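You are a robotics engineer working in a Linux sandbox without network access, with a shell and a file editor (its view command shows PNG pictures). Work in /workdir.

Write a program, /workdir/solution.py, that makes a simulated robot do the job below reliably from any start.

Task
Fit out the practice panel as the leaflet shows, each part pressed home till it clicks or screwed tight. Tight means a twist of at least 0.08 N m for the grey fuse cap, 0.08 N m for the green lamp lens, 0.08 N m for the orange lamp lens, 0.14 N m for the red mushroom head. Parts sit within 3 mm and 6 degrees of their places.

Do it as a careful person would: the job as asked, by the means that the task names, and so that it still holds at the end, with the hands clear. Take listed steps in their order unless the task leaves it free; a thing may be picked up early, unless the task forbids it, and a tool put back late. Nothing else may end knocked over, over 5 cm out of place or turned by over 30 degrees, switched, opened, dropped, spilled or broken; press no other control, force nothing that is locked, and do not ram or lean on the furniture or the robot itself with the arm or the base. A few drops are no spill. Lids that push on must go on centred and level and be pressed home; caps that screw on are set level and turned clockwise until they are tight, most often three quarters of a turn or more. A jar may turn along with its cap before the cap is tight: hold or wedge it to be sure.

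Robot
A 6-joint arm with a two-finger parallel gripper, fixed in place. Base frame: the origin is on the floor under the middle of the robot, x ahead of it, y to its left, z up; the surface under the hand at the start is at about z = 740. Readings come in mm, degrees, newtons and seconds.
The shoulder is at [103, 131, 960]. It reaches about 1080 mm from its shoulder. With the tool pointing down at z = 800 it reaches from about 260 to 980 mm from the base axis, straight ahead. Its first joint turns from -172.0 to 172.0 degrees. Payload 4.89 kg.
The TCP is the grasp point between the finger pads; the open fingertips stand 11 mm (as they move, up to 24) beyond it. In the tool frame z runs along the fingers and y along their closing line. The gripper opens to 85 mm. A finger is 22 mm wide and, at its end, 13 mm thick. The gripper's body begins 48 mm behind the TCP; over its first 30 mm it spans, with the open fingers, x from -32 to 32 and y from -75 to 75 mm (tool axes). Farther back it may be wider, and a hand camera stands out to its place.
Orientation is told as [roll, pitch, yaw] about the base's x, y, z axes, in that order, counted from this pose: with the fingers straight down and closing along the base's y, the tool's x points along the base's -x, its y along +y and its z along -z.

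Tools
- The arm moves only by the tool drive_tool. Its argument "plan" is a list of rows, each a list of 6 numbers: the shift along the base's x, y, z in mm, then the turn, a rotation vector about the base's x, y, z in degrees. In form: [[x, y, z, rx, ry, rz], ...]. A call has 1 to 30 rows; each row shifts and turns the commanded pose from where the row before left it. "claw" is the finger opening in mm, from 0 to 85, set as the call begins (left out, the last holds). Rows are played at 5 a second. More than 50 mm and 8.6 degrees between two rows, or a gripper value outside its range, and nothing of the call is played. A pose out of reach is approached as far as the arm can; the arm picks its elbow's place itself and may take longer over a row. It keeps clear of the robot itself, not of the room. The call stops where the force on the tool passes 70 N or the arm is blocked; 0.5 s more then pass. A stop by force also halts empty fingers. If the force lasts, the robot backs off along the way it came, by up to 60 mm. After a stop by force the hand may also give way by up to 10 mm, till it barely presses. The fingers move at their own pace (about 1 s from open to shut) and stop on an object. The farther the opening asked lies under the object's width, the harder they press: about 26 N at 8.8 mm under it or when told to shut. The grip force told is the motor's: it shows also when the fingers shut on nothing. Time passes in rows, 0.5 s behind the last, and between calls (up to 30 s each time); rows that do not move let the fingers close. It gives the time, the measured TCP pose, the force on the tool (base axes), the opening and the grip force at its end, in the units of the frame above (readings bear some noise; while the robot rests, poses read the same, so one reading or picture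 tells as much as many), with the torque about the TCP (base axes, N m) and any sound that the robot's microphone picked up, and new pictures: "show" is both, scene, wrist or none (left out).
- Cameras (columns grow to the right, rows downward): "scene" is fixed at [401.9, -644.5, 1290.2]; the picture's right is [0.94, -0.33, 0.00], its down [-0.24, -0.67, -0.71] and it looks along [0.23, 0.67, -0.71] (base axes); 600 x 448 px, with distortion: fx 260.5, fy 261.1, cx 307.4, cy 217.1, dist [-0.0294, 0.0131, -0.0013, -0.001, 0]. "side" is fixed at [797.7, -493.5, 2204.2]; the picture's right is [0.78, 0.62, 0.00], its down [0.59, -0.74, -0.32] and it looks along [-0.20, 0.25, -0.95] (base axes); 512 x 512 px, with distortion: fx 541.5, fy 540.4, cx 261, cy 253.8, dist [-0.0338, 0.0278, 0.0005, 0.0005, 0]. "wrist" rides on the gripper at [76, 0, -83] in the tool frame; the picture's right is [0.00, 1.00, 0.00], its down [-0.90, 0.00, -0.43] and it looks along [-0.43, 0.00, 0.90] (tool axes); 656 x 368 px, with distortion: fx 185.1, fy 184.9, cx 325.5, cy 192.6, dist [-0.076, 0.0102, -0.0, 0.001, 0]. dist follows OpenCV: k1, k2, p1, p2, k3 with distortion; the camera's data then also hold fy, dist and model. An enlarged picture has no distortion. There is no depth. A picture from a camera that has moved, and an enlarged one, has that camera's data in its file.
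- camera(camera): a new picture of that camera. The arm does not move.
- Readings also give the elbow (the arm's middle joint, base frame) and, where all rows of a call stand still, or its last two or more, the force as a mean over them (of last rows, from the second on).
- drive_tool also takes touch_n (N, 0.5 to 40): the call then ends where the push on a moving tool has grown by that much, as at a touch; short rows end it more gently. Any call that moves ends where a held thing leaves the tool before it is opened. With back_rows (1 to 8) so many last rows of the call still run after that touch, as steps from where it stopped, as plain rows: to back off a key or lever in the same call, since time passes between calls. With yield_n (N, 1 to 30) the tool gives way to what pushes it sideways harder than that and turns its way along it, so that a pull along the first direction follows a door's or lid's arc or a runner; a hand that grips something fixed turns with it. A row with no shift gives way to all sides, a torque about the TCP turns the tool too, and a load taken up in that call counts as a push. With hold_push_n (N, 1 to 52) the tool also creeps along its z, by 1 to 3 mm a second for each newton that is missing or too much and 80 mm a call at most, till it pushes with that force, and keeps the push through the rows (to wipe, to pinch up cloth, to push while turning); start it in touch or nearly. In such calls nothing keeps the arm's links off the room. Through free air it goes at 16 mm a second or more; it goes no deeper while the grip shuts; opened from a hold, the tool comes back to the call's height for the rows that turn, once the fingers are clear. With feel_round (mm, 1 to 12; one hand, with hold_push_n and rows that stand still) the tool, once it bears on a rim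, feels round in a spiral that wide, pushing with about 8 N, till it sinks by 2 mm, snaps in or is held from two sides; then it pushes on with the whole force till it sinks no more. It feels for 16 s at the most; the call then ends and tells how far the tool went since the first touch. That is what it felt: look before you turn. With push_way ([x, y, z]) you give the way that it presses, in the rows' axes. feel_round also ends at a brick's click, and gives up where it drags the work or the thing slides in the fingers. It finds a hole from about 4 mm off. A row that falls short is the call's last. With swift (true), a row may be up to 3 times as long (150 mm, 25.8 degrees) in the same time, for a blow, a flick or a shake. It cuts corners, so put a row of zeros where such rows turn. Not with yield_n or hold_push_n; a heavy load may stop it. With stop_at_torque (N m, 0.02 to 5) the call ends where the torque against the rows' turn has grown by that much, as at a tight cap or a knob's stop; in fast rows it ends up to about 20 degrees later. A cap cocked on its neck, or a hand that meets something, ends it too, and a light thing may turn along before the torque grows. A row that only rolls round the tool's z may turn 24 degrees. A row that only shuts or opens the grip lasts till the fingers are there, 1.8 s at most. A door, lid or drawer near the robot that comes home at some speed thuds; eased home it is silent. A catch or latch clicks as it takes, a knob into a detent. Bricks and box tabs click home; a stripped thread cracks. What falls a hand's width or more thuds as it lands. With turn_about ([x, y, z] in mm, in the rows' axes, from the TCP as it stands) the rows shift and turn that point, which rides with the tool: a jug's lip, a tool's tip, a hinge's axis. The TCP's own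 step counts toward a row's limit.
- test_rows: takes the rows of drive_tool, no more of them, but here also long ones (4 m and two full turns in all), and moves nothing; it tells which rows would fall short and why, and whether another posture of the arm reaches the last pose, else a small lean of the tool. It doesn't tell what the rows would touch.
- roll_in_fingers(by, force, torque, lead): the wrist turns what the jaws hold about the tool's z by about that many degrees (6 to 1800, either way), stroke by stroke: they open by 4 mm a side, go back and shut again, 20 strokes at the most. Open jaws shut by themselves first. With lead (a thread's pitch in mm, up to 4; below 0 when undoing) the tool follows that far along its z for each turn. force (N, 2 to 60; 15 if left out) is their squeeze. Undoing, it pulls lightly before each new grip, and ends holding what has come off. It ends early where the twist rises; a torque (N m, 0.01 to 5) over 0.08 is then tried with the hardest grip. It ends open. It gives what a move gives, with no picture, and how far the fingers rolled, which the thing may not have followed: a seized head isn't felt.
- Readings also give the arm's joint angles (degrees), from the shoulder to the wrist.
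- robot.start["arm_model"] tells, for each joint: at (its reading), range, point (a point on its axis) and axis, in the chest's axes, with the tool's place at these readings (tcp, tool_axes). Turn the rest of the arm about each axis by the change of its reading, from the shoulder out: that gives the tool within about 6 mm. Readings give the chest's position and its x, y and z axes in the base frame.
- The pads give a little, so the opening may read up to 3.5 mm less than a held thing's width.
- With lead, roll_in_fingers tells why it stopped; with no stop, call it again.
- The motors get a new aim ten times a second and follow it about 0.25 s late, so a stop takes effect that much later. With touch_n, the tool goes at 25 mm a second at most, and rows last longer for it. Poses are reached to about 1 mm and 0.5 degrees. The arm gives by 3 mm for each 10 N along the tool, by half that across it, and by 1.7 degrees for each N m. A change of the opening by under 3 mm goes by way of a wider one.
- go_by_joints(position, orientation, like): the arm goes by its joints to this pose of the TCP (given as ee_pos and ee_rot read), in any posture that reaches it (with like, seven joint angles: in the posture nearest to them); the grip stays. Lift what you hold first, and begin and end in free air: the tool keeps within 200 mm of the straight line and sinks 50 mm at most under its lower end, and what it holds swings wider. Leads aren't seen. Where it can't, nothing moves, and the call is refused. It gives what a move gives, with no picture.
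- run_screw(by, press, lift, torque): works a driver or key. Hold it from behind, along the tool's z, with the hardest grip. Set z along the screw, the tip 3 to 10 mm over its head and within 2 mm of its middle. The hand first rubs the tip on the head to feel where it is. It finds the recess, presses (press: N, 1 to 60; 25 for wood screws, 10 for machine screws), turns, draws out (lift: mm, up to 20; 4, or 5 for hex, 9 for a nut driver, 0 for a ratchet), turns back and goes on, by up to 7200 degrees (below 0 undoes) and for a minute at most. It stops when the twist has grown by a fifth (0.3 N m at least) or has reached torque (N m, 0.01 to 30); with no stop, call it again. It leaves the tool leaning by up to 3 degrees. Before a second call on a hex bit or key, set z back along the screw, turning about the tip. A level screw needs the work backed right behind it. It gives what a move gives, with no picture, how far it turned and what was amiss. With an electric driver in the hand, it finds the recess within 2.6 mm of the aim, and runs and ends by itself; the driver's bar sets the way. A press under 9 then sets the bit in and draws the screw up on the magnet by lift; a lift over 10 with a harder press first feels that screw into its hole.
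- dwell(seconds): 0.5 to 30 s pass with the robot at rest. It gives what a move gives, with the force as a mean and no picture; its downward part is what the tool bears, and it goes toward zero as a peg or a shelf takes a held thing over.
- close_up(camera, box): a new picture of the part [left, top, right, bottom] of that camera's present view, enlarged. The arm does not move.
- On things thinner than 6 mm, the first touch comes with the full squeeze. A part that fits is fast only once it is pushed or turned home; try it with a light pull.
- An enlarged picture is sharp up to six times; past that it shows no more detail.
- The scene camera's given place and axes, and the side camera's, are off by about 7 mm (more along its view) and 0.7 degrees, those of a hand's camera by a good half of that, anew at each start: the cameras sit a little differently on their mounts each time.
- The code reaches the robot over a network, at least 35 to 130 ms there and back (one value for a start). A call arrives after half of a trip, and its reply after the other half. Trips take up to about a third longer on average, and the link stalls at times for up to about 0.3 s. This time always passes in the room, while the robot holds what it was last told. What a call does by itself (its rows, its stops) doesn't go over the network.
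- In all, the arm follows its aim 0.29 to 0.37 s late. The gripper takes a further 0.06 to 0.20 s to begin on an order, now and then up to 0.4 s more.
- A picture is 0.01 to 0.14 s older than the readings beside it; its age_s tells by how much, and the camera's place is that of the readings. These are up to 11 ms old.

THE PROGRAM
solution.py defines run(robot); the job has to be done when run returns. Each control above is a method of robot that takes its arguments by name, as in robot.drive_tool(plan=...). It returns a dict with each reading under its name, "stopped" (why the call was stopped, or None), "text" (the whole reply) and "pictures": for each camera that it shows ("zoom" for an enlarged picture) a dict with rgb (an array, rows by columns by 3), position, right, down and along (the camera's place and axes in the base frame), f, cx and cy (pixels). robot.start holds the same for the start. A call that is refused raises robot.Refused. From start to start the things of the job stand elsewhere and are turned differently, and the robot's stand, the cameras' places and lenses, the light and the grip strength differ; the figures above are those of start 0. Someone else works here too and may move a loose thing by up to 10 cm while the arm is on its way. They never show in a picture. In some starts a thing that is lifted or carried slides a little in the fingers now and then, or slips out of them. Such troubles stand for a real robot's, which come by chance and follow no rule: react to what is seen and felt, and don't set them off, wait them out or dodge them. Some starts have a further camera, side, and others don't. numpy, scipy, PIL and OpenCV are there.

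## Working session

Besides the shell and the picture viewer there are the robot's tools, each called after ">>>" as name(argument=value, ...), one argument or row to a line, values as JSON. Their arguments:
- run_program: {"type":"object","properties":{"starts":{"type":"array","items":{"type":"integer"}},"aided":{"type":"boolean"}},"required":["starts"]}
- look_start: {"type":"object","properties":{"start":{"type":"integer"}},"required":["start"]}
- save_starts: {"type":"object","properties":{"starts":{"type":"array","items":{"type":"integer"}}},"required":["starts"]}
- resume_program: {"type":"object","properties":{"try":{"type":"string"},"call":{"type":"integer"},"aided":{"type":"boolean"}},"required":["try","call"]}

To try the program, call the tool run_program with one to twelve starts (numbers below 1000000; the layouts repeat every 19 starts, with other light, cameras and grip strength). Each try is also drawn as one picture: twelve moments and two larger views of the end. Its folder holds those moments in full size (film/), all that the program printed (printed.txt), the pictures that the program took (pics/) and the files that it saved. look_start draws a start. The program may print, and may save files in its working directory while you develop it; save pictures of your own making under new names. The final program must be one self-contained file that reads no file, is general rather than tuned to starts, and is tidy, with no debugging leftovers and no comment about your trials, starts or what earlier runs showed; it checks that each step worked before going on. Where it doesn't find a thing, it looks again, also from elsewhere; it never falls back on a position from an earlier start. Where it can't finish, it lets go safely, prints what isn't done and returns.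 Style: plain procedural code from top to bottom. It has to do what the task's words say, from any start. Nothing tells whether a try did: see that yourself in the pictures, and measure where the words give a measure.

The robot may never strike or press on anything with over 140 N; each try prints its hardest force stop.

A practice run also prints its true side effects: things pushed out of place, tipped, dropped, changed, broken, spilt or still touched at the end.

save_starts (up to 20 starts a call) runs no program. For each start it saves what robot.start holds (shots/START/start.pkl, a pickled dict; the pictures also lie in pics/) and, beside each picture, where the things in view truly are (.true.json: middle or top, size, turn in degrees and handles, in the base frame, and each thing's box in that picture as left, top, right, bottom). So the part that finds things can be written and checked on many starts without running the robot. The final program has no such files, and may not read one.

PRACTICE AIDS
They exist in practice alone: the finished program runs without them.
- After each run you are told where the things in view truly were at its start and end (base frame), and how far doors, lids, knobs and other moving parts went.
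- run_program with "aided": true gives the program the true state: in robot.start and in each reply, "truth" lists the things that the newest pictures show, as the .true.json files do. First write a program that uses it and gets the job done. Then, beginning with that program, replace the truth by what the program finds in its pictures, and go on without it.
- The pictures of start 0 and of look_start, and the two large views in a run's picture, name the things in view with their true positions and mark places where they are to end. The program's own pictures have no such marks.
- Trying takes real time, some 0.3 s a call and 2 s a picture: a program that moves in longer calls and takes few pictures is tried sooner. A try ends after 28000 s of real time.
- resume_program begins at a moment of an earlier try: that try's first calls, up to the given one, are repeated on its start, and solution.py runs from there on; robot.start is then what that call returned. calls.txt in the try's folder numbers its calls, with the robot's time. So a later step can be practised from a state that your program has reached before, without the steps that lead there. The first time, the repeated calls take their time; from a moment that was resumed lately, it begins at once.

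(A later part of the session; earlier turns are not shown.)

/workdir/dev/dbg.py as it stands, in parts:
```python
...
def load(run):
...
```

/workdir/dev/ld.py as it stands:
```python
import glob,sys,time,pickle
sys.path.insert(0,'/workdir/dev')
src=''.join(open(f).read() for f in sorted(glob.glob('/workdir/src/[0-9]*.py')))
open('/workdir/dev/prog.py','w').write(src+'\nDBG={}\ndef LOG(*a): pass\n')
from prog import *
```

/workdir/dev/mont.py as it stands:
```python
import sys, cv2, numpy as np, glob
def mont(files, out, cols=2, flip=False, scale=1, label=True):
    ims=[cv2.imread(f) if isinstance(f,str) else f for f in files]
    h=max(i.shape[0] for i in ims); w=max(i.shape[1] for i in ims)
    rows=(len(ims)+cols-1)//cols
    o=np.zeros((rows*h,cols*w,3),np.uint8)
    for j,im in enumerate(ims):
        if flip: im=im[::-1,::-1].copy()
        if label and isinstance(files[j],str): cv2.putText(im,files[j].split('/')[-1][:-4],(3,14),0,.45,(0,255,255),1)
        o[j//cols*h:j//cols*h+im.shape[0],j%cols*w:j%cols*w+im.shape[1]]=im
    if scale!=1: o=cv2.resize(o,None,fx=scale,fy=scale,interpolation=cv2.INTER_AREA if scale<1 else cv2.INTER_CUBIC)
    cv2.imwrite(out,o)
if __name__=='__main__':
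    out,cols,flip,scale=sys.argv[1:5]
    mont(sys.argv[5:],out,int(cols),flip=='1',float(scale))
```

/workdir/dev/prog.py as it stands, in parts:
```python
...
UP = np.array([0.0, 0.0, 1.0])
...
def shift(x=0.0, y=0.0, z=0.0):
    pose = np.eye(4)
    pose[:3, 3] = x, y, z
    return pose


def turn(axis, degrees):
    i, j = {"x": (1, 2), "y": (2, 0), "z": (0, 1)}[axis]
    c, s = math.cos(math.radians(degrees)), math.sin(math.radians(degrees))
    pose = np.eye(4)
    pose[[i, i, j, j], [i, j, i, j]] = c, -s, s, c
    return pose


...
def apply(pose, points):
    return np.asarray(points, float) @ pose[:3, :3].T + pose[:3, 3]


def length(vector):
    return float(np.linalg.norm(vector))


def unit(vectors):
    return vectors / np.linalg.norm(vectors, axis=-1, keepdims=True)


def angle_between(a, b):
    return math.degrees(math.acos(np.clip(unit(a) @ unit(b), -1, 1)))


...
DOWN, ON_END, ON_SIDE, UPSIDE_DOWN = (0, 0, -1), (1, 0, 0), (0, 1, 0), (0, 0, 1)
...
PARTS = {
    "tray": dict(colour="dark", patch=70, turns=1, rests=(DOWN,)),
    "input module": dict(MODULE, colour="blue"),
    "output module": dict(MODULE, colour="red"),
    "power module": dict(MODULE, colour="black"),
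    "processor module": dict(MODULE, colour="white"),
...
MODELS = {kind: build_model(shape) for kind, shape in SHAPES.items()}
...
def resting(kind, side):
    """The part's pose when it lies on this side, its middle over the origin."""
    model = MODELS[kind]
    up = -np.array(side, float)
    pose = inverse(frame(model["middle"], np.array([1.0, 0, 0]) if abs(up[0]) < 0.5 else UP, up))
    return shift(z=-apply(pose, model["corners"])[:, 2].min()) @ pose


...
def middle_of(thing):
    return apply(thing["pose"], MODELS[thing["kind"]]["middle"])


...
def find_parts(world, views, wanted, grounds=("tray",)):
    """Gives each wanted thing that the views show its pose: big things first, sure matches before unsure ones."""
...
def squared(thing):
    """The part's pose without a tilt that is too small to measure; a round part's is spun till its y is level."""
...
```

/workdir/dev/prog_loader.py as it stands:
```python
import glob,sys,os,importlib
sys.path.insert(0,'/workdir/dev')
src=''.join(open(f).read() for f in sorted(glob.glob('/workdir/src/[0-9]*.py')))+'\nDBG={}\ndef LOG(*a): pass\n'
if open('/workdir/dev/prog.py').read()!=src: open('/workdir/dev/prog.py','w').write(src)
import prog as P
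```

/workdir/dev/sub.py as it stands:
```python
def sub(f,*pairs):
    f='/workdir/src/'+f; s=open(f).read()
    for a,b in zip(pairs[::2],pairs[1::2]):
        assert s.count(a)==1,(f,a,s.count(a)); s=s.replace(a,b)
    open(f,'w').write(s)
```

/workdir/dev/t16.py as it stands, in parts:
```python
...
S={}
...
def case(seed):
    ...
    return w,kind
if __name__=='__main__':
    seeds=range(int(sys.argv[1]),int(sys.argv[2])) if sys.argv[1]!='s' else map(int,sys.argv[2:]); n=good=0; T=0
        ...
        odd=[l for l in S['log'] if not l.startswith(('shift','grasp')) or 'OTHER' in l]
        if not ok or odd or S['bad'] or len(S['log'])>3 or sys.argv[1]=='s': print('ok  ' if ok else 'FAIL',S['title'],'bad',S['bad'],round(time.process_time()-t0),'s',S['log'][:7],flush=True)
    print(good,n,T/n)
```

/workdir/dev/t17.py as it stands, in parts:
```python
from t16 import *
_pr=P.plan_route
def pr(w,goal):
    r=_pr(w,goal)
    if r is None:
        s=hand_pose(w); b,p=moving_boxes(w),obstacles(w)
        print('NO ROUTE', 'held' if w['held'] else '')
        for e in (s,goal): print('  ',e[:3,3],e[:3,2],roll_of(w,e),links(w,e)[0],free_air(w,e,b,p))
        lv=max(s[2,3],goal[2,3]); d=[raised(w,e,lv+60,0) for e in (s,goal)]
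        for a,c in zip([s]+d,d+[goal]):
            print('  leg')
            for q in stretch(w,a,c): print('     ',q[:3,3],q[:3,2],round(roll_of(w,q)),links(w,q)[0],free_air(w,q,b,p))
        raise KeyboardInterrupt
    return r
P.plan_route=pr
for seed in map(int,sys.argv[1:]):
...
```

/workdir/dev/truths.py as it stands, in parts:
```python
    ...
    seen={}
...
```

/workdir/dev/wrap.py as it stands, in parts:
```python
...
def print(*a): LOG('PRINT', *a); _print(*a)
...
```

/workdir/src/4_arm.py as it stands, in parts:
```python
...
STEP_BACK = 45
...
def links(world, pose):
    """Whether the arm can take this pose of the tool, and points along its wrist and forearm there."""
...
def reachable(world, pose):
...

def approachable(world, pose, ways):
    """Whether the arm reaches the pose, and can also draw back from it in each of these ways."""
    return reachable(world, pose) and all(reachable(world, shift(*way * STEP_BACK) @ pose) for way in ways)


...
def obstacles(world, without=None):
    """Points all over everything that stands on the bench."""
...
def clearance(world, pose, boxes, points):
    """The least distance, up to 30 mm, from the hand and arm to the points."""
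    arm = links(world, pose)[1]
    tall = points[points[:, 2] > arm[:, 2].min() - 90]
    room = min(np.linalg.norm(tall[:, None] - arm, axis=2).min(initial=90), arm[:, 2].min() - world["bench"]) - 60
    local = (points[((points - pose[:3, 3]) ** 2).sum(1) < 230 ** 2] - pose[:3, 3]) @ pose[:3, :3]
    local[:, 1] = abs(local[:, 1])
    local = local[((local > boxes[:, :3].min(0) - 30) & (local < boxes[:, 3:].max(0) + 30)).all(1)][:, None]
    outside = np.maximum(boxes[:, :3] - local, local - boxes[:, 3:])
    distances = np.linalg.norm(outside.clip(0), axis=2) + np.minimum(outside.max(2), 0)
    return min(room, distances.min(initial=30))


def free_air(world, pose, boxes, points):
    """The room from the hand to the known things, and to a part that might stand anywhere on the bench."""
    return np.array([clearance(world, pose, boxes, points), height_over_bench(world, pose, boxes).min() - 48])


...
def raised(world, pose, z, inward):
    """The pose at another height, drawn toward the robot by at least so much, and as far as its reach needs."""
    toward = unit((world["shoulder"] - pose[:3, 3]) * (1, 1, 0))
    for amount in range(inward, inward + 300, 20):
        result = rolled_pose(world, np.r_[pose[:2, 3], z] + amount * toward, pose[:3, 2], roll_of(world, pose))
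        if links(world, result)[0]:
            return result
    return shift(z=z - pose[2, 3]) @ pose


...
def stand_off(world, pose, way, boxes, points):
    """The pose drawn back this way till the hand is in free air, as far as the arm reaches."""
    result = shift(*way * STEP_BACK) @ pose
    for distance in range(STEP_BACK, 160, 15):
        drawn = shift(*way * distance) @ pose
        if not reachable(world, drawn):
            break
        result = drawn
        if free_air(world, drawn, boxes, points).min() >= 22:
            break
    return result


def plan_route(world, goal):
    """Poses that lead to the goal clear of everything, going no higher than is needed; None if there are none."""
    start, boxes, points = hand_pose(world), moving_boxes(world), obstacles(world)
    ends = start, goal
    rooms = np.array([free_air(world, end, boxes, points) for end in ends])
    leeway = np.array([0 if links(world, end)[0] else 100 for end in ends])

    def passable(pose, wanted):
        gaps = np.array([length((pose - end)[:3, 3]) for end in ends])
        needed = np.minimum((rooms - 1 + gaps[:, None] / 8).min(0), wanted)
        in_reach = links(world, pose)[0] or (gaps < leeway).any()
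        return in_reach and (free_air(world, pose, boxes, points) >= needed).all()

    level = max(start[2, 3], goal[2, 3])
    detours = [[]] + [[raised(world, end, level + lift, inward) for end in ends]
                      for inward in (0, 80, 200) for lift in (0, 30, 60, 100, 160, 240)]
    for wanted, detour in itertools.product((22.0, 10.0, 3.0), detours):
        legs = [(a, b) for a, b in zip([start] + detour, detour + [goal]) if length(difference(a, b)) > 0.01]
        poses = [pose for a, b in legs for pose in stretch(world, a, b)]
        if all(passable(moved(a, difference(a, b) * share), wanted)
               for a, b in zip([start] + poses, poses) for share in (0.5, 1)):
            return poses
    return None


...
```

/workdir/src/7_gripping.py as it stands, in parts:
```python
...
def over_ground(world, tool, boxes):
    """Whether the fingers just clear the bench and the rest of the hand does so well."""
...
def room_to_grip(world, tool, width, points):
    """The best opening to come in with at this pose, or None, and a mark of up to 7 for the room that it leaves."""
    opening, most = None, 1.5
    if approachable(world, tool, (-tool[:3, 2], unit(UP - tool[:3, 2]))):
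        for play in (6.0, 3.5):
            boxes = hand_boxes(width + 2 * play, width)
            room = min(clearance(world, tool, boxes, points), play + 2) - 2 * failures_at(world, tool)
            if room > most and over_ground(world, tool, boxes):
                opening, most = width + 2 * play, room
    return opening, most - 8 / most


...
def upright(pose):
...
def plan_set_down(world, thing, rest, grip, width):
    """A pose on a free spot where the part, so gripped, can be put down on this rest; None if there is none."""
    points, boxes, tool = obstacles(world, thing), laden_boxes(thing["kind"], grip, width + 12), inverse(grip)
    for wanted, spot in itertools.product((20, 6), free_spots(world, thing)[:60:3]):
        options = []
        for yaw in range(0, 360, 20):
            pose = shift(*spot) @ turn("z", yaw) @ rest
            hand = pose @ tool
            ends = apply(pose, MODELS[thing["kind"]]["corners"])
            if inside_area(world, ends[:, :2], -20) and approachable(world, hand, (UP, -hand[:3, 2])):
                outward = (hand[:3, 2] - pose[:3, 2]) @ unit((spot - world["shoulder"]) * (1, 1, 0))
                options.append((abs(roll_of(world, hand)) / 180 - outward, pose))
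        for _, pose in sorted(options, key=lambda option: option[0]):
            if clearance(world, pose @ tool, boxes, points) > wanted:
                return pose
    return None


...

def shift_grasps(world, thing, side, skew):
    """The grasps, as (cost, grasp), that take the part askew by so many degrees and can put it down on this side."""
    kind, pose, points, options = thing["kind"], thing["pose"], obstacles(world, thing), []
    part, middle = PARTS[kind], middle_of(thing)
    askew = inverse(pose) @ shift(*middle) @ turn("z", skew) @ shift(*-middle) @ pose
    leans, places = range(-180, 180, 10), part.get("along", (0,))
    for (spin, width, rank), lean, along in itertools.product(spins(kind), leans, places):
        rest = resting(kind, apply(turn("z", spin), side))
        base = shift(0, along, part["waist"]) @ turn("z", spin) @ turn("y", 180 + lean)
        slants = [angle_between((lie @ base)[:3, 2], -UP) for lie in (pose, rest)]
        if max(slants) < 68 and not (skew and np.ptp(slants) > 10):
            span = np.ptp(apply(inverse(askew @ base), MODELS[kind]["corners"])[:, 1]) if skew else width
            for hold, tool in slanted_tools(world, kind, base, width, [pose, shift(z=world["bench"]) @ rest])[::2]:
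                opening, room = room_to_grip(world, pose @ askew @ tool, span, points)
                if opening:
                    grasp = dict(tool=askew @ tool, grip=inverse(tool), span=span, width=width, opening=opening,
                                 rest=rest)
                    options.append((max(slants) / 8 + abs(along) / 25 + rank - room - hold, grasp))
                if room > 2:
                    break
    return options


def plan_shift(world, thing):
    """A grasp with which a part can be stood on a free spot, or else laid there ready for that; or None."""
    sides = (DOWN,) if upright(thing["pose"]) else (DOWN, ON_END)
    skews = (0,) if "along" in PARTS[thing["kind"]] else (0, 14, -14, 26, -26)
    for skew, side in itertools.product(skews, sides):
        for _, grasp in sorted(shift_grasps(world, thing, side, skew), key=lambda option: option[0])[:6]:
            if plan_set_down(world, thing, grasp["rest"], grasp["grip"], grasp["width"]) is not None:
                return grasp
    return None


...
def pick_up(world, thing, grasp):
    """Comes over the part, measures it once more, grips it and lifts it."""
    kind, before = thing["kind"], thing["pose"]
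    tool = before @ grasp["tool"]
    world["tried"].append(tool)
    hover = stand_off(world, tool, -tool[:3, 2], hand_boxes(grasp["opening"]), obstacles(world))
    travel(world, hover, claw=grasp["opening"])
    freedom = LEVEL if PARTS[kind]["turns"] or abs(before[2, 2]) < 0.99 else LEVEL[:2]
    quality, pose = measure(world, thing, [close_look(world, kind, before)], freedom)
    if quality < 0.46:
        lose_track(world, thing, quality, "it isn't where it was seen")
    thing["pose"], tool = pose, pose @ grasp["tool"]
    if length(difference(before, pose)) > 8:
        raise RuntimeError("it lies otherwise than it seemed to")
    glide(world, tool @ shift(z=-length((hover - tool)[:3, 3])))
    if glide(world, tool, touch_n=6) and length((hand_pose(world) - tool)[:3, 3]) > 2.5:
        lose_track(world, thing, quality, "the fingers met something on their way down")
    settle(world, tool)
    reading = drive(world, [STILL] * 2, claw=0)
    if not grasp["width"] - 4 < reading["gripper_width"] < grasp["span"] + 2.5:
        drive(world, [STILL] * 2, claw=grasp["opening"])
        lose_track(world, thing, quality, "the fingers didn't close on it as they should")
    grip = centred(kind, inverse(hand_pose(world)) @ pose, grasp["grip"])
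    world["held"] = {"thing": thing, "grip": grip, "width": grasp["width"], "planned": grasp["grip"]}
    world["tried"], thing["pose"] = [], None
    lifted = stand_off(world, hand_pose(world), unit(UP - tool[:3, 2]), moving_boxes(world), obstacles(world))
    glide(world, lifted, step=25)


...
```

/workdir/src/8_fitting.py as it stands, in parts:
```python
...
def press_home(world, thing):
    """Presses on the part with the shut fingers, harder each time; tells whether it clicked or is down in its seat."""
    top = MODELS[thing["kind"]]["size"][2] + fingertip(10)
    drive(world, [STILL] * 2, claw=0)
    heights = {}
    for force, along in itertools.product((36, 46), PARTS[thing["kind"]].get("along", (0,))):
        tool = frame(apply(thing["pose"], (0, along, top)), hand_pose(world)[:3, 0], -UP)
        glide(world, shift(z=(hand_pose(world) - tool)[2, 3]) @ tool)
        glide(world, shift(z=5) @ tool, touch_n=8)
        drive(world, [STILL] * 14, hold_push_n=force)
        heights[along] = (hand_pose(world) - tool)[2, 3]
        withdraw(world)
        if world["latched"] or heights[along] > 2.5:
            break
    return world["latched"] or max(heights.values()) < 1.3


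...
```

```bash
cd /workdir; cp -r src src_v23; cat > /tmp/e.py <<'E'
import sys; sys.path.insert(0,'/workdir/dev')
from sub import sub
sub('4_arm.py',
'''def approachable(world, pose, ways):
    """Whether the arm reaches the pose, and can also draw back from it in each of these ways."""
    return reachable(world, pose) and all(reachable(world, shift(*way * STEP_BACK) @ pose) for way in ways)
''','''def arm_room(world, pose, points):
    """The least distance, up to 30 mm, from the wrist and forearm to the bench and the points."""
    arm = links(world, pose)[1]
    tall = points[points[:, 2] > arm[:, 2].min() - 90]
    return min(np.linalg.norm(tall[:, None] - arm, axis=2).min(initial=90), arm[:, 2].min() - world["bench"]) - 60


def approachable(world, pose, ways, points):
    """Whether the arm reaches the pose, and can also draw back from it in each of these ways."""
    poses = [pose] + [shift(*way * STEP_BACK) @ pose for way in ways]
    return all(reachable(world, one) for one in poses) and all(arm_room(world, one, points) > 5 for one in poses)
''',
'''    arm = links(world, pose)[1]
    tall = points[points[:, 2] > arm[:, 2].min() - 90]
    room = min(np.linalg.norm(tall[:, None] - arm, axis=2).min(initial=90), arm[:, 2].min() - world["bench"]) - 60
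    local =''','''    local =''',
'''    return min(room, distances.min(initial=30))''','''    return min(arm_room(world, pose, points), distances.min(initial=30))''',
'''        if not reachable(world, drawn):
            break''','''        if not approachable(world, drawn, (), points):
            break''',
'for inward in (0, 80, 200) for','for inward in (0, 80, -80, 200) for',
'drawn toward the robot by at least so much, and as far as its reach needs','drawn toward the robot by so much, and further if its reach needs that')
sub('7_gripping.py',
'(-tool[:3, 2], unit(UP - tool[:3, 2]))):','(-tool[:3, 2], unit(UP - tool[:3, 2])), points):',
'(UP, -hand[:3, 2])):','(UP, -hand[:3, 2]), points):',
'''        for _, pose in sorted(options, key=lambda option: option[0]):
            if clearance(world, pose @ tool, boxes, points) > wanted:
                return pose
''','''        poses = [pose for _, pose in sorted(options, key=lambda option: option[0])]
        for pose in itertools.islice((p for p in poses if clearance(world, p @ tool, boxes, points) > wanted), 4):
            if upright(pose) or shift_grasps(world, thing, pose, DOWN if pose[2, 2] > -0.3 else ON_END, 0):
                return pose
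''',
'''"""A pose on a free spot where the part, so gripped, can be put down on this rest; None if there is none."""''',
'''"""A free spot's pose where the part, so gripped, can be put on this rest and later be righted; or None."""''',
'''def shift_grasps(world, thing, side, skew):
    """The grasps, as (cost, grasp), that take the part askew by so many degrees and can put it down on this side."""
    kind, pose, points, options = thing["kind"], thing["pose"], obstacles(world, thing), []
    part, middle = PARTS[kind], middle_of(thing)
''','''def shift_grasps(world, thing, pose, side, skew):
    """The grasps, as (cost, grasp), that take the part at this pose so much askew and can put it on this side."""
    kind, points, options = thing["kind"], obstacles(world, thing), []
    part, middle = PARTS[kind], apply(pose, MODELS[kind]["middle"])
''',
'sides = (DOWN,) if upright(thing["pose"]) else (DOWN, ON_END)',
'sides = (DOWN, ON_END, UPSIDE_DOWN)[:1 + sum(angle_between(thing["pose"][:3, 2], UP) > tilt for tilt in (20, 135))]',
'''        for _, grasp in sorted(shift_grasps(world, thing, side, skew), key=lambda option: option[0])[:6]:
''','''        grasps = shift_grasps(world, thing, thing["pose"], side, skew)
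        for _, grasp in sorted(grasps, key=lambda option: option[0])[:6]:
''',
'if quality < 0.46:','if quality < 0.49:')
sub('8_fitting.py','max(heights.values()) < 1.3','all(-4 < height < 1.3 for height in heights.values())')
E
python3 /tmp/e.py; grep -h "hold_push_n': \(36\|46\)" -B3 runs/02[12]_*/log.txt | cut -c1-140 | head -40;  export OMP_NUM_THREADS=1; python3 dev/t16.py s 0 >/dev/null; (python3 dev/t16.py s 13 24 35 51 106 > /tmp/a.txt & python3 dev/t16.py s 123 124 136 155 176 37 > /tmp/b.txt; wait); cut -c1-330 /tmp/a.txt /tmp/b.txt
```

```text
587s c265 p53 release [601.68 453.39 791.12] [0.60 -0.23 0.20] False
592s c268 p53 shut 0.00 29.70 [0.10 0.00 -0.40]
598s c271 p53   ! drive_tool None snap [601.60 453.30 823.30] [-10.70 -4.80 36.50] 0.00
598s c271 p53 push {'hold_push_n': 36} [601.60 453.30 823.30] [-10.70 -4.80 36.50]
--
276s c124 p37 release [627.94 145.03 770.12] [0.15 -0.40 -16.80] False
282s c127 p37 shut 0.00 31.40 [0.70 -0.30 -0.30]
287s c130 p37   ! drive_tool None snap [625.90 145.40 857.30] [-9.90 0.80 37.80] 0.00
287s c130 p37 push {'hold_push_n': 36} [625.90 145.40 857.30] [-9.90 0.80 37.80]
--
joints allow a turn 
503s c230 p47 shut 0.20 32.50 [-0.30 -0.20 -0.50]
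509s c233 p47   ! drive_tool None snap [594.60 44.40 823.30] [-9.40 1.50 35.50] 0.20
509s c233 p47 push {'hold_push_n': 36} [594.60 44.40 823.30] [-9.40 1.50 35.50]
--
527s c243 p55 release [696.08 -55.02 791.05] [0.12 -0.74 3.10] False
531s c246 p55 shut 0.00 15.60 [-0.50 -0.30 0.20]
537s c249 p55   ! drive_tool None snap [696.10 -55.90 823.50] [-9.30 2.10 34.40] 0.00
537s c249 p55 push {'hold_push_n': 36} [696.10 -55.90 823.50] [-9.30 2.10 34.40]
--
541s c249 p51 release [796.13 -105.17 791.20] [0.13 0.12 0.01] False
546s c252 p51 shut 0.10 25.30 [0.10 0.20 -0.20]
552s c255 p51   ! drive_tool None snap [796.50 -104.20 823.50] [-10.50 2.70 35.60] 0.10
552s c255 p51 push {'hold_push_n': 36} [796.50 -104.20 823.50] [-10.50 2.70 35.60]
--
486s c206 p47 grip True [0.52 0.59] [0.00 0.00 0.00]
486s c206 p47 release [732.89 -20.38 785.23] [0.52 -0.31 -0.45] False
491s c209 p47 shut 0.00 19.30 [-0.10 0.10 0.50]
497s c212 p47 push {'hold_push_n': 36} [733.20 -18.70 850.10] [-5.30 3.40 34.30]
--
joint angles: [-13.0, 31.7, 0.0, 89.1, 120.8, 90.3, 76.4]
elbow: [280.0, -45.1, 1321.9]
joints allow a turn abo
506s c216 p47 push {'hold_push_n': 46} [733.70 -20.80 850.10] [-9.80 4.20 44.90]
--
563s c265 p54 release [696.14 -4.99 791.10] [-0.06 0.00 0.30] False
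568s c268 p54 shut 0.10 34.90 [0.40 -0.10 -0.60]
573s c271 p54   ! drive_tool None snap [695.40 -5.40 823.20] [-10.40 2.10 37.10] 0.10
573s c271 p54 push {'hold_push_n': 36} [695.40 -5.40 823.20] [-10.40 2.10 37.10]
Still running in the background as job /tmp/bash_jobs.1000/a90770ea6f5f (pid 15201).
```

```bash
cut -c1-330 /tmp/a.txt /tmp/b.txt; kill -- -$(cat /tmp/bash_jobs.1000/a90770ea6f5f/pid)
```

```text
FAIL 13 mushroom head (0, 0, 1) [498. -91. 740.] h0 bad 0 171 s ['shift [498. -91. 754.] z-1.0 sl50', 'shift [700. 450. 760.] z0.0 sl30', 'no clear way for the hand', 'shift [700. 450. 760.] z0.0 sl30', 'no clear way for the hand', 'shift [700. 450. 760.] z0.0 sl30', 'no clear way for the hand']
ok   123 fuse (1, 0, 0) [ 718. -220.  740.] h0 bad 0 8 s ['shift [ 718. -220.  745.] z0.0 sl0', 'shift [700. 300. 745.] z0.0 sl30', 'grasp [700. 300. 759.] z1.0 sl0']
ok   124 fuse cap (0, 0, 1) [ 705. -256.  740.] h0 bad 0 115 s ['shift [ 705. -256.  754.] z-1.0 sl50', 'shift [700. 450. 753.] z0.0 sl30', 'no clear way for the hand', 'shift [700. 450. 753.] z0.0 sl30', 'no clear way for the hand', 'shift [700. 450. 753.] z0.0 sl30', 'no clear way for the hand']
FAIL 136 input module (-1, 0, 0) [993. 522. 740.] h0 bad 0 15 s ["the hand can't get hold of it", "the hand can't get hold of it", "the hand can't get hold of it", "the hand can't get hold of it", "the hand can't get hold of it", "the hand can't get hold of it", "the hand can't get hold of it"]
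```

```bash
cd /workdir; cat > dev/t18.py <<'E'
from t16 import *
for seed in map(int,sys.argv[1:]):
    w,kind=case(seed); t=S['thing']; print(S['title']); t['pose']=squared(t)
    for side in (DOWN,ON_END,UPSIDE_DOWN):
        t0=time.time(); o=shift_grasps(w,t,t['pose'],side,0); print(side,len(o),round(time.time()-t0,2))
    free=dict(w,things=w['things'][:1])
    for yaw in range(0,360,60):
        pose=shift(600,350,w['bench'])@turn('z',yaw)@resting(kind,UPSIDE_DOWN)
        print(yaw,len(shift_grasps(free,t,pose,ON_END,0)))
E
export OMP_NUM_THREADS=1; timeout 200 python3 dev/t18.py 24 155 | cut -c1-200;  timeout 200 python3 dev/t17.py 13 | head -5
```

```text
24 orange terminal block (0, 0, 1) [ 736. -317.  740.] h0
(0, 0, -1) 0 0.04
(1, 0, 0) 0 0.08
(0, 0, 1) 40 0.7
0 0
60 0
120 0
180 0
240 0
300 0
155 orange terminal block (0, 0, 1) [ 452. -491.  740.] h0
(0, 0, -1) 0 0.07
(1, 0, 0) 0 0.08
(0, 0, 1) 43 0.71
0 0
60 0
120 0
180 0
240 0
300 0
13 mushroom head (0, 0, 1) [498. -91. 740.] h0
NO ROUTE 
   [635.31 473.55 837.66] [ 0.6  -0.22 -0.77] 52.387057892494475 True [30.   23.92]
   [750.87 431.49 846.94] [-0.47  0.17 -0.87] -146.63733347894424 True [-7.41 32.37]
  leg
```

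```bash
cd /workdir; cp src_v23/4_arm.py src/4_arm.py; cat > /tmp/e.py <<'E'
import sys; sys.path.insert(0,'/workdir/dev')
from sub import sub
sub('4_arm.py',
'''def approachable(world, pose, ways):
    """Whether the arm reaches the pose, and can also draw back from it in each of these ways."""
    return reachable(world, pose) and all(reachable(world, shift(*way * STEP_BACK) @ pose) for way in ways)


''','',
'''def free_air(world''','''def can_back_off(world, pose, ways, boxes, points):
    """Whether the hand can draw back from the pose in each of these ways."""
    poses = [shift(*way * STEP_BACK) @ pose for way in ways]
    return all(reachable(world, drawn) and clearance(world, drawn, boxes, points) > 1 for drawn in poses)


def free_air(world''',
'''as far as the arm reaches."""''','''as far as the arm and the room allow."""''',
'''        if not reachable(world, drawn):
            break
        result = drawn
''','''        if not reachable(world, drawn) or clearance(world, drawn, boxes, points) < min(room, 8):
            break
        result = drawn
''',
'''    result = shift(*way * STEP_BACK) @ pose
    for distance''','''    result = shift(*way * STEP_BACK) @ pose
    room = clearance(world, result, boxes, points) - 1
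    for distance''',
'for inward in (0, 80, 200) for','for inward in (0, 80, -80, 200) for',
'drawn toward the robot by at least so much, and as far as its reach needs','drawn toward the robot by so much, and further if its reach needs that')
sub('7_gripping.py',
'''    opening, most = None, 1.5
    if approachable(world, tool, (-tool[:3, 2], unit(UP - tool[:3, 2])), points):
''','''    opening, most, ways = None, 1.5, (-tool[:3, 2], unit(UP - tool[:3, 2]))
    if reachable(world, tool):
''',
'if room > most and over_ground(world, tool, boxes):','if room > most and over_ground(world, tool, boxes) and can_back_off(world, tool, ways, boxes, points):',
'approachable(world, hand, (UP, -hand[:3, 2]), points):','reachable(world, hand):',
'''        poses = [pose for _, pose in sorted(options, key=lambda option: option[0])]
        for pose in itertools.islice((p for p in poses if clearance(world, p @ tool, boxes, points) > wanted), 4):
''','''        roomy = (pose for _, pose in sorted(options, key=lambda option: option[0])
                 if clearance(world, pose @ tool, boxes, points) > wanted
                 and can_back_off(world, pose @ tool, (UP, -(pose @ tool)[:3, 2]), boxes, points))
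        for pose in itertools.islice(roomy, 4):
''')
E
python3 /tmp/e.py; cat > dev/t18.py <<'E'
from t16 import *
w,kind=case(24); t=S['thing']; free=dict(w,things=w['things'][:1])
for kind in PARTS:
  if kind in('tray','duct cover','input module','output module','power module','green lens'): continue
  t['kind']=kind; w0=PARTS[kind]['waist']
  for waist in ((12,13,14,15,16) if 'terminal' in kind else (w0,)):
    PARTS[kind]['waist']=waist; out=[]
    for rest in PARTS[kind]['rests'][1:]:
        c=[]
        for yaw in range(0,360,45):
            pose=shift(600,400,w['bench'])@turn('z',yaw)@resting(kind,rest); t['pose']=pose; pose=squared(t)
            o=shift_grasps(free,t,pose,ON_END if rest==UPSIDE_DOWN else DOWN,0); c.append(round(min([x[0] for x in o],default=99)))
        out.append(c)
    print(kind,waist,*out)
E
export OMP_NUM_THREADS=1; timeout 400 python3 dev/t18.py | cut -c1-250
```

```text
processor module 32 [-11, -10, -11, -11, -11, -11, -11, -11] [-10, -10, -10, -9, -10, -10, -10, -9] [-11, -10, -11, -11, -11, -11, -11, -11] [-10, -10, -10, -9, -10, -10, -10, -9] [-11, -9, -11, -11, -11, -9, -11, -11]
mushroom head 18 [-12, -11, -12, -12, -12, -12, -12, -12] [-14, -14, -14, -14, -14, -14, -14, -14] [-6, -6, -6, -6, -6, -6, -6, -6]
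orange lens 9 [-5, -5, -5, -5, -5, -5, -5, -5] [-7, -7, -7, -7, -7, -7, -7, -7]
green terminal block 12 [-6, -5, -6, -6, -6, -6, -6, -6] [-3, -3, -3, -2, -3, -3, -3, -2] [-6, -2, -6, -6, -6, -2, -6, -6]
green terminal block 13 [-6, -5, -6, -6, -6, -6, -6, -6] [-3, -3, -3, -2, -3, -3, -3, -2] [-6, -2, -6, -6, -6, -2, -6, -6]
green terminal block 14 [-6, -5, -8, -8, -6, -6, -8, -8] [-3, -3, -3, -3, -3, -3, -3, -2] [-4, 99, -4, -4, -4, 99, -4, -4]
green terminal block 15 [-9, -8, -9, -9, -9, -9, -9, -9] [-5, -5, -5, -4, -5, -5, -5, -4] [-4, 99, -4, -4, -4, 99, -4, -4]
green terminal block 16 [-9, -8, -9, -9, -9, -9, -9, -9] [-5, -5, -5, -4, -5, -5, -5, -4] [-4, 99, -4, -4, -4, 99, -4, -4]
orange terminal block 12 [-2, -1, -2, -2, -2, -2, -2, -2] [-3, -3, -3, -2, -3, -3, -3, -2] [-2, -2, -2, -2, -2, -2, -2, -3]
orange terminal block 13 [-4, -3, -4, -4, -4, -3, -4, -4] [-3, -3, -3, -2, -3, -3, -3, -2] [-2, -2, -2, -2, -2, -2, -2, -2]
orange terminal block 14 [-4, -3, -4, -4, -4, -4, -4, -4] [-3, -3, -3, -3, -3, -3, -3, -2] [99, 99, 99, 99, 99, 99, 99, 99]
orange terminal block 15 [-4, -3, -4, -4, -4, -4, -4, -4] [-5, -5, -5, -4, -5, -5, -5, -4] [99, 99, 99, 99, 99, 99, 99, 99]
orange terminal block 16 [-4, -3, -4, -4, -4, -4, -4, -4] [-5, -5, -5, -4, -5, -5, -5, -4] [99, 99, 99, 99, 99, 99, 99, 99]
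fuse cap 15 [-7, -6, -7, -7, -7, -7, -7, -7] [-7, -7, -7, -7, -7, -7, -7, -7]
relay 25 [-8, -8, -8, -8, -8, -8, -8, -8] [-7, -7, -7, -7, -7, -7, -7, -6] [-7, -7, -8, -8, -7, -7, -8, -8]
fuse 22 [-3, -2, -3, -3, -3, -3, -3, -3]
```

```bash
cd /workdir; cat > /tmp/e.py <<'E'
import sys; sys.path.insert(0,'/workdir/dev')
from sub import sub
sub('7_gripping.py','''    leans, places = range(-180, 180, 10), part.get("along", (0,))
''','''    leans, places = range(-180, 180, 10), part.get("along", (0,))
    waist = part["waist"] if pose[2, 2] > -0.7 else MODELS[kind]["middle"][2]
''','shift(0, along, part["waist"])','shift(0, along, waist)')
E
python3 /tmp/e.py; export OMP_NUM_THREADS=1; python3 dev/t16.py s 0 >/dev/null; (timeout 500 python3 dev/t16.py s 13 24 35 51 106 > /tmp/a.txt & timeout 500 python3 dev/t16.py s 123 124 155 176 37 > /tmp/b.txt; wait); cut -c1-330 /tmp/a.txt /tmp/b.txt
```

```text
ok   13 mushroom head (0, 0, 1) [498. -91. 740.] h0 bad 0 14 s ['shift [498. -91. 754.] z-1.0 sl50', 'shift [700. 450. 760.] z0.0 sl52', 'grasp [700. 450. 754.] z1.0 sl0']
ok   24 orange terminal block (0, 0, 1) [ 736. -317.  740.] h0 bad 0 4 s ['shift [ 736. -317.  753.] z-1.0 sl50', 'shift [600. 350. 750.] z0.0 sl50', 'grasp [600. 350. 753.] z1.0 sl0']
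ok   35 orange terminal block (0, 0, 1) [ 546. -454.  740.] h0 bad 0 4 s ['shift [ 546. -454.  752.] z-1.0 sl50', 'shift [575. 300. 750.] z0.0 sl50', 'grasp [575. 300. 752.] z1.0 sl0']
ok   51 green lens (0, 0, 1) [380.  20. 740.] h0 bad 0 29 s ['shift [380.  20. 752.] z-1.0 sl10', 'shift [600. 350. 752.] z-1.0 sl50', 'shift [600. 350. 755.] z0.0 sl50', 'grasp [600. 350. 752.] z1.0 sl0']
ok   106 green lens (1, 0, 0) [ 489. -210.  740.] h0 bad 0 6 s ['shift [ 489. -210.  755.] z0.0 sl50', 'grasp [700. 400. 752.] z1.0 sl0']
5 5 11.592606693
ok   123 fuse (1, 0, 0) [ 718. -220.  740.] h0 bad 0 7 s ['shift [ 718. -220.  745.] z0.0 sl0', 'shift [700. 300. 745.] z0.0 sl30', 'grasp [700. 300. 759.] z1.0 sl0']
ok   124 fuse cap (0, 0, 1) [ 705. -256.  740.] h0 bad 0 10 s ['shift [ 705. -256.  754.] z-1.0 sl50', 'shift [700. 450. 753.] z0.0 sl61', 'grasp [700. 450. 754.] z1.0 sl0']
ok   155 orange terminal block (0, 0, 1) [ 452. -491.  740.] h0 bad 0 3 s ['shift [ 452. -491.  752.] z-1.0 sl60', 'shift [575. 300. 750.] z0.0 sl50', 'grasp [575. 300. 752.] z1.0 sl0']
ok   176 orange lens (1, 0, 0) [451. 112. 740.] h0 bad 0 8 s ['shift [451. 112. 755.] z0.0 sl0', 'shift [700. 450. 755.] z0.0 sl30', 'grasp [700. 450. 752.] z1.0 sl0']
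ok   37 fuse (1, 0, 0) [ 344. -115.  740.] h0 bad 0 9 s ['shift [ 344. -115.  745.] z0.0 sl20', 'shift [650. 300. 745.] z0.0 sl50', 'grasp [650. 300. 759.] z1.0 sl0']
5 5 7.485519213000001
```

```bash
cd /workdir; sed -i "s/len(S\['log'\])>3/len(S['log'])>4/" dev/t16.py; export OMP_NUM_THREADS=1; (nohup python3 dev/t16.py 200 600 > /tmp/a.txt 2>&1 &) ; python3 - <<'E'
import pickle,glob,re
for r in sorted(glob.glob('runs/020_*')+glob.glob('runs/023_*')):
    D=pickle.load(open(r+'/dbg.pkl','rb'))
    for kind,i,c in D.get('drops',[]):
        if c and (min(abs(c[0]['tilt']-a) for a in (0,90,180))>3 or c[0]['foot_top_z'][0]>743): print(r,kind,i,len(D['searches'][i]['views']) if i<len(D['searches']) else None,[(t['name'],t['centre'],t['tilt'],t['yaw'],t['foot_top_z']) for t in c])
E
```

```text
Traceback (most recent call last):
  File "<stdin>", line 4, in <module>
ValueError: too many values to unpack (expected 3)
```

```bash
cd /workdir; python3 - <<'E'
import pickle,glob,re
for r in sorted(glob.glob('runs/020_*')+glob.glob('runs/023_*')):
    D=pickle.load(open(r+'/dbg.pkl','rb'))
    print(r,list(D.keys()),len(D.get('drops',[])))
    for d in D.get('drops',[]):
        if len(d)!=3: print('   ',d[0],[type(x) for x in d[1:]], [x for x in d if isinstance(x,list) and x and isinstance(x[0],dict) and 'name' in x[0]][:1] and [(t['name'],t['centre'],t['tilt'],t['foot_top_z']) for x in d if isinstance(x,list) and x and isinstance(x[0],dict) and 'name' in x[0] for t in x]); continue
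        kind,i,c=d
        print('   ',kind,i,len(D['searches'][i]['views']) if i<len(D['searches']) else None,[(t['name'],t['centre'],t['tilt'],t['yaw'],t['foot_top_z']) for t in c])
E
cat dev/dropper.py | tail -20
```

```text
runs/020_start14 ['views', 'drops', 'world', 'over', 'survey', 'first'] 15
        p = apply(panel, (_rng.uniform(-90, 90), _rng.uniform(-190, 190), 0))
        if all(length((p - middle_of(t))[:2]) > 55 for t in world['things'] if t.get('dropped')): break
    tool = rolled_pose(world, p + UP * 125, -UP, _rng.uniform(-120, 120))
    tool = stand_off(world, shift(z=-45) @ tool, UP, moving_boxes(world), obstacles(world))
    travel(world, tool)
    world['held'] = None
    drive(world, [STILL] * 6, claw=85)
    last = hand_pose(world)[:3, 3]
    withdraw(world)
    views = look_round(world, np.r_[last[:2], world['bench'] + 20], 340, 480)
    T = world['robot'].camera(camera='wrist')['truth'] + world['robot'].camera(camera='scene')['truth']
    DBG['drops'].append(dict(kind=kind, last=last, views=_slim(views), truth=T, things=[dict(t) for t in world['things']], index=[t is thing for t in world['things']].index(True)))
    word = {'relay': 'relay', 'duct cover': 'duct', 'fuse': 'white fuse', 'fuse cap': 'cap', 'mushroom head': 'mush'}.get(kind, kind.replace('lens', 'lamp'))
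    c = [t for t in T if word in t['name']]
    t = min(c, key=lambda t: length((t['centre'] - last)[:2])) if c else {'centre': last - 60 * UP}
    LOG('DROP', kind, last, t)
    thing.update(pose=shift(*(t['centre'] - MODELS[kind]['middle'])), fitted=True, dropped=True)
STEPS = [(a, b, None) for a, b, c in STEPS]
def do_step(world, kind, seat, _d=do_step):
    return _d(world, kind, seat)Traceback (most recent call last):
  File "<stdin>", line 6, in <module>
KeyError: 0
```

```bash
cd /workdir; cat > dev/drops.py <<'E'
from dbg import *
WORD={'relay': 'relay', 'duct cover': 'duct', 'fuse': 'white fuse', 'fuse cap': 'cap', 'mushroom head': 'mush'}
def drops(run):
    D=load(run); out=[]
    for j,d in enumerate(D['drops']):
        if isinstance(d,dict):
            kind=d['kind']; c=[t for t in d['truth'] if WORD.get(kind,kind.replace('lens','lamp')) in t['name']]
            c=sorted(c,key=lambda t:length((t['centre']-d['last'])[:2])); views,things=d['views'],d['things']; thing=things[d['index']]
        else:
            kind,i,c=d
            if i>=len(D['searches']): continue
            views,things=D['searches'][i]['views'],D['searches'][i]['things']; thing=next(t for t in things if t['kind']==kind and t['pose'] is None)
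        w=dict(D['world'],things=things,doubted=[],held=None,tried=[]); w['panel']=things[0]; w['leaflet']=things[1]
        out.append((f'{run}:{j}',kind,w,thing,views,c))
    return out
RUNS=[r.split('/')[-1] for r in sorted(glob.glob('/workdir/runs/020_*')+glob.glob('/workdir/runs/023_*'))]
if __name__=='__main__':
    for r in RUNS:
        for name,kind,w,thing,views,c in drops(r):
            thing['pose']=None; t0=time.time()
            find_parts(w,views,[thing],('tray','panel'))
            print(name,kind,len(views),[(t['centre'],t['tilt'],t['foot_top_z']) for t in c[:1]],'->',None if thing['pose'] is None else (middle_of(thing).round(),round(angle_between(thing['pose'][:3,2],UP))),round(time.time()-t0,1),flush=True)
E
export OMP_NUM_THREADS=1; timeout 570 python3 dev/drops.py | cut -c1-200
```

```text
020_start14:0 power module 3 [([564.0, -82.0, 801.0], 90, [770.0, 833.0])] -> None 3.4
020_start14:1 processor module 3 [([568.0, 206.0, 798.0], 75, [770.0, 827.0])] -> None 14.6
020_start14:2 input module 3 [([628.0, 123.0, 799.0], 90, [784.0, 814.0])] -> None 10.1
020_start14:3 output module 3 [([687.0, 200.0, 15.0], 90, [0.0, 30.0])] -> None 0.3
020_start14:4 green terminal block 3 [([214.0, 249.0, 15.0], 90, [0.0, 30.0])] -> None 1.9
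020_start14:5 orange terminal block 3 [([222.0, 94.0, 15.0], 38, [-1.0, 31.0])] -> None 0.3
020_start14:6 relay 3 [([536.0, 135.0, 780.0], 90, [770.0, 791.0])] -> None 3.5
020_start14:7 relay 3 [([643.0, -68.0, 802.0], 90, [792.0, 813.0])] -> None 6.2
020_start14:8 duct cover 3 [] -> None 4.6
020_start14:9 fuse 3 [([654.0, 55.0, 775.0], 90, [768.0, 782.0])] -> (array([707.,  37., 775.]), 90) 2.5
020_start14:10 fuse 3 [([654.0, 55.0, 775.0], 90, [768.0, 782.0])] -> (array([841., 103., 745.]), 90) 4.4
020_start14:11 fuse cap 3 [([656.0, 60.0, 794.0], 96, [777.0, 810.0])] -> (array([672.,   5., 784.]), 0) 10.0
020_start14:12 fuse cap 3 [([570.0, 60.0, 783.0], 90, [770.0, 797.0])] -> (array([675., -23., 784.]), 0) 10.4
020_start14:13 orange lens 3 [([509.0, -16.0, 781.0], 0, [770.0, 793.0])] -> (array([509., -16., 782.]), 0) 1.2
020_start14:14 green lens 3 [([555.0, -15.0, 781.0], 180, [770.0, 793.0])] -> (array([555., -15., 782.]), 180) 1.6
020_start15:0 power module 3 [([662.0, 2.0, 811.0], 91, [792.0, 829.0])] -> None 5.3
020_start15:1 input module 3 [([210.0, -43.0, 74.0], 90, [46.0, 102.0])] -> None 0.3
020_start15:2 green terminal block 3 [([583.0, -84.0, 778.0], 90, [770.0, 787.0])] -> (array([583., -84., 779.]), 90) 1.8
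020_start15:3 orange terminal block 3 [([696.0, 69.0, 800.0], 90, [788.0, 813.0])] -> None 3.9
020_start15:4 relay 3 [([463.0, -39.0, 750.0], 90, [740.0, 761.0])] -> None 0.3
020_start15:5 relay 3 [([623.0, -169.0, 750.0], 90, [740.0, 761.0])] -> None 7.3
020_start15:6 fuse 3 [([520.0, 133.0, 775.0], 90, [769.0, 781.0])] -> None 0.5
020_start15:7 fuse cap 3 [([681.0, 373.0, 753.0], 90, [739.0, 767.0])] -> (array([681., 374., 753.]), 90) 0.7
020_start15:8 fuse cap 3 [([719.0, -155.0, 753.0], 90, [736.0, 770.0])] -> (array([ 719., -155.,  753.]), 90) 1.3
020_start15:9 mushroom head 3 [([643.0, 189.0, 840.0], 0, [826.0, 854.0])] -> None 0.2
020_start15:10 orange lens 3 [([579.0, 40.0, 781.0], 0, [770.0, 793.0])] -> (array([578.,  40., 782.]), 0) 1.0
020_start15:11 green lens 3 [([575.0, 132.0, 781.0], 0, [770.0, 793.0])] -> (array([575., 132., 782.]), 0) 1.0
020_start17:0 green terminal block 3 [([582.0, 146.0, 782.0], 0, [770.0, 794.0])] -> (array([582., 146., 783.]), 0) 1.2
020_start17:1 orange terminal block 3 [([474.0, -52.0, 748.0], 90, [740.0, 757.0])] -> (array([474., -52., 749.]), 90) 1.9
020_start17:2 relay 3 [([587.0, -52.0, 784.0], 90, [770.0, 798.0])] -> None 2.1
020_start17:3 duct cover 3 [] -> None 0.2
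020_start17:4 fuse 3 [([486.0, 12.0, 745.0], 90, [738.0, 752.0])] -> (array([721., -73., 745.]), 90) 2.8
020_start17:5 fuse 3 [([698.0, 35.0, 795.0], 136, [776.0, 813.0])] -> (array([707.,  -5., 789.]), 0) 2.2
020_start17:6 fuse cap 3 [([621.0, 43.0, 848.0], 0, [834.0, 862.0])] -> (array([ 675., -114.,  784.]), 0) 7.5
020_start17:7 fuse cap 3 [([839.0, 219.0, 753.0], 90, [738.0, 769.0])] -> (array([838., 219., 753.]), 90) 1.3
020_start17:8 green lens 3 [([615.0, 272.0, 755.0], 90, [734.0, 776.0])] -> (array([615., 272., 755.]), 90) 1.4
020_start18:0 processor module 3 [([583.0, 40.0, 794.0], 108, [769.0, 819.0])] -> None 0.2
020_start18:1 input module 3 [([617.0, -173.0, 759.0], 93, [740.0, 778.0])] -> (array([ 616., -174.,  755.]), 90) 5.5
020_start18:2 output module 3 [([456.0, 1374.0, 15.0], 90, [0.0, 30.0])] -> None 0.3
020_start18:3 green terminal block 3 [([609.0, -118.0, 752.0], 0, [740.0, 764.0])] -> (array([ 610., -119.,  753.]), 0) 1.7
020_start18:4 orange terminal block 3 [([696.0, 74.0, 801.0], 90, [788.0, 813.0])] -> (array([ 562., -133.,  749.]), 90) 3.9
020_start18:5 relay 3 [([684.0, 168.0, 789.0], 65, [767.0, 810.0])] -> None 2.9
020_start18:6 relay 3 [([583.0, 122.0, 784.0], 90, [770.0, 798.0])] -> None 4.0
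020_start18:7 relay 3 [([583.0, 122.0, 784.0], 90, [770.0, 798.0])] -> None 12.0
020_start18:8 duct cover 3 [] -> None 2.1
020_start18:9 mushroom head 3 [([665.0, 49.0, 798.0], 155, [774.0, 822.0])] -> None 1.8
023_start0:0 green terminal block 3 [([632.0, 294.0, 748.0], 90, [740.0, 757.0])] -> (array([631., 294., 749.]), 90) 1.6
023_start0:1 orange terminal block 3 [([635.0, 40.0, 748.0], 90, [740.0, 757.0])] -> (array([635.,  39., 749.]), 90) 1.2
023_start0:2 duct cover 3 [] -> (array([766., 358., 745.]), 0) 3.5
023_start0:3 fuse 3 [([675.0, -50.0, 745.0], 90, [739.0, 751.0])] -> (array([675., -50., 745.]), 90) 1.3
023_start0:4 fuse 3 [([664.0, -151.0, 745.0], 90, [739.0, 751.0])] -> (array([ 664., -151.,  745.]), 90) 1.9
023_start0:5 fuse cap 2 [([375.0, -117.0, 753.0], 90, [735.0, 771.0])] -> (array([ 375., -117.,  753.]), 90) 0.6
023_start0:6 mushroom head 3 [([649.0, -1558.0, 20.0], 90, [-7.0, 47.0])] -> None 0.3
023_start0:7 orange lens 3 [([710.0, 317.0, 751.0], 0, [740.0, 763.0])] -> (array([710., 317., 752.]), 0) 1.0
023_start0:8 green lens 3 [([367.0, -428.0, 755.0], 90, [736.0, 774.0])] -> (array([ 368., -429.,  755.]), 90) 0.7
023_start14:0 power module 3 [([464.0, 357.0, 769.0], 0, [740.0, 798.0])] -> (array([463., 357., 769.]), 0) 2.1
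023_start14:1 processor module 3 [([599.0, 443.0, 768.0], 90, [740.0, 796.0])] -> (array([602., 443., 768.]), 90) 2.3
023_start14:2 input module 3 [([880.0, 324.0, 755.0], 90, [740.0, 770.0])] -> (array([880., 323., 755.]), 90) 3.1
023_start14:3 output module 3 [([519.0, 577.0, 772.0], 0, [740.0, 804.0])] -> (array([519., 577., 772.]), 0) 2.9
023_start14:4 green terminal block 3 [([502.0, -342.0, 748.0], 90, [740.0, 757.0])] -> (array([ 501., -342.,  749.]), 90) 1.3
023_start14:5 orange terminal block 3 [([532.0, -250.0, 750.0], 90, [740.0, 760.0])] -> (array([ 532., -249.,  750.]), 90) 1.7
023_start14:6 relay 3 [([784.0, 33.0, 754.0], 90, [740.0, 768.0])] -> (array([783.,  33., 754.]), 90) 10.0
023_start14:7 duct cover 3 [] -> (array([702., 383., 745.]), 0) 2.1
023_start14:8 fuse 3 [([476.0, -179.0, 745.0], 90, [739.0, 752.0])] -> (array([ 476., -179.,  745.]), 90) 2.6
023_start14:9 fuse 3 [([542.0, -230.0, 745.0], 90, [738.0, 752.0])] -> (array([ 541., -230.,  745.]), 90) 1.8
023_start14:10 mushroom head 3 [([529.0, -261.0, 757.0], 60, [733.0, 782.0])] -> None 0.2
023_start14:11 orange lens 2 [([17.0, -591.0, 11.0], 0, [0.0, 23.0])] -> None 0.2
023_start14:12 green lens 2 [([235.0, 119.0, 11.0], 180, [0.0, 23.0])] -> None 0.1
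023_start17:0 green terminal block 3 [([540.0, -436.0, 748.0], 90, [740.0, 757.0])] -> (array([ 540., -436.,  749.]), 90) 1.4
023_start17:1 orange terminal block 3 [([737.0, -62.0, 750.0], 90, [740.0, 760.0])] -> (array([737., -62., 750.]), 90) 1.5
023_start17:2 relay 3 [([527.0, -237.0, 754.0], 90, [740.0, 768.0])] -> (array([ 527., -237.,  754.]), 90) 1.5
023_start17:3 relay 3 [([640.0, -424.0, 754.0], 90, [740.0, 768.0])] -> (array([ 639., -424.,  754.]), 90) 1.4
023_start17:4 duct cover 3 [] -> (array([837., 415., 745.]), 0) 2.4
023_start17:5 fuse 3 [([488.0, -265.0, 745.0], 90, [739.0, 752.0])] -> (array([ 488., -265.,  745.]), 90) 1.1
023_start17:6 fuse 3 [([819.0, -397.0, 745.0], 90, [738.0, 752.0])] -> (array([ 818., -397.,  745.]), 90) 1.2
023_start17:7 fuse cap 3 [([769.0, -177.0, 754.0], 180, [740.0, 768.0])] -> (array([ 769., -177.,  754.]), 180) 1.3
023_start17:8 fuse cap 3 [([854.0, -309.0, 754.0], 0, [740.0, 768.0])] -> (array([ 854., -309.,  754.]), 0) 1.3
023_start17:9 mushroom head 3 [([564.0, -355.0, 757.0], 60, [726.0, 789.0])] -> (array([ 564., -355.,  758.]), 60) 1.6
023_start17:10 orange lens 3 [([-38.0, -258.0, 11.0], 180, [0.0, 23.0])] -> None 0.3
023_start17:11 green lens 3 [([1086.0, 869.0, 13.0], 169, [-2.0, 27.0])] -> None 0.2
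023_start6:0 input module 3 [([656.0, 351.0, 755.0], 90, [740.0, 770.0])] -> (array([656., 351., 755.]), 90) 3.6
023_start6:1 output module 3 [([504.0, 469.0, 755.0], 90, [740.0, 770.0])] -> (array([504., 469., 755.]), 90) 3.3
023_start6:2 green terminal block 3 [([723.0, -98.0, 755.0], 90, [740.0, 770.0])] -> (array([723., -97., 755.]), 90) 1.2
023_start6:3 orange terminal block 3 [([559.0, -418.0, 748.0], 90, [740.0, 757.0])] -> (array([ 559., -418.,  749.]), 90) 1.5
023_start6:4 relay 3 [([717.0, 59.0, 760.0], 0, [740.0, 781.0])] -> None 7.6
023_start6:5 relay 3 [([681.0, 51.0, 754.0], 90, [740.0, 768.0])] -> (array([681.,  51., 754.]), 90) 5.6
023_start6:6 duct cover 3 [] -> (array([716., 257., 745.]), 0) 3.3
023_start6:7 fuse 2 [([461.0, -101.0, 5.0], 90, [-1.0, 11.0])] -> None 0.2
023_start6:8 fuse 3 [([608.0, -178.0, 751.0], 90, [745.0, 757.0])] -> (array([ 608., -178.,  751.]), 90) 1.3
023_start6:9 mushroom head 3 [([739.0, -240.0, 753.0], 175, [737.0, 770.0])] -> (array([ 740., -240.,  754.]), 180) 1.0
023_start6:10 orange lens 2 [([-557.0, -505.0, 11.0], 180, [0.0, 23.0])] -> None 0.1
023_start6:11 green lens 3 [([461.0, -281.0, 755.0], 90, [736.0, 774.0])] -> (array([ 461., -281.,  755.]), 90) 1.3
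```

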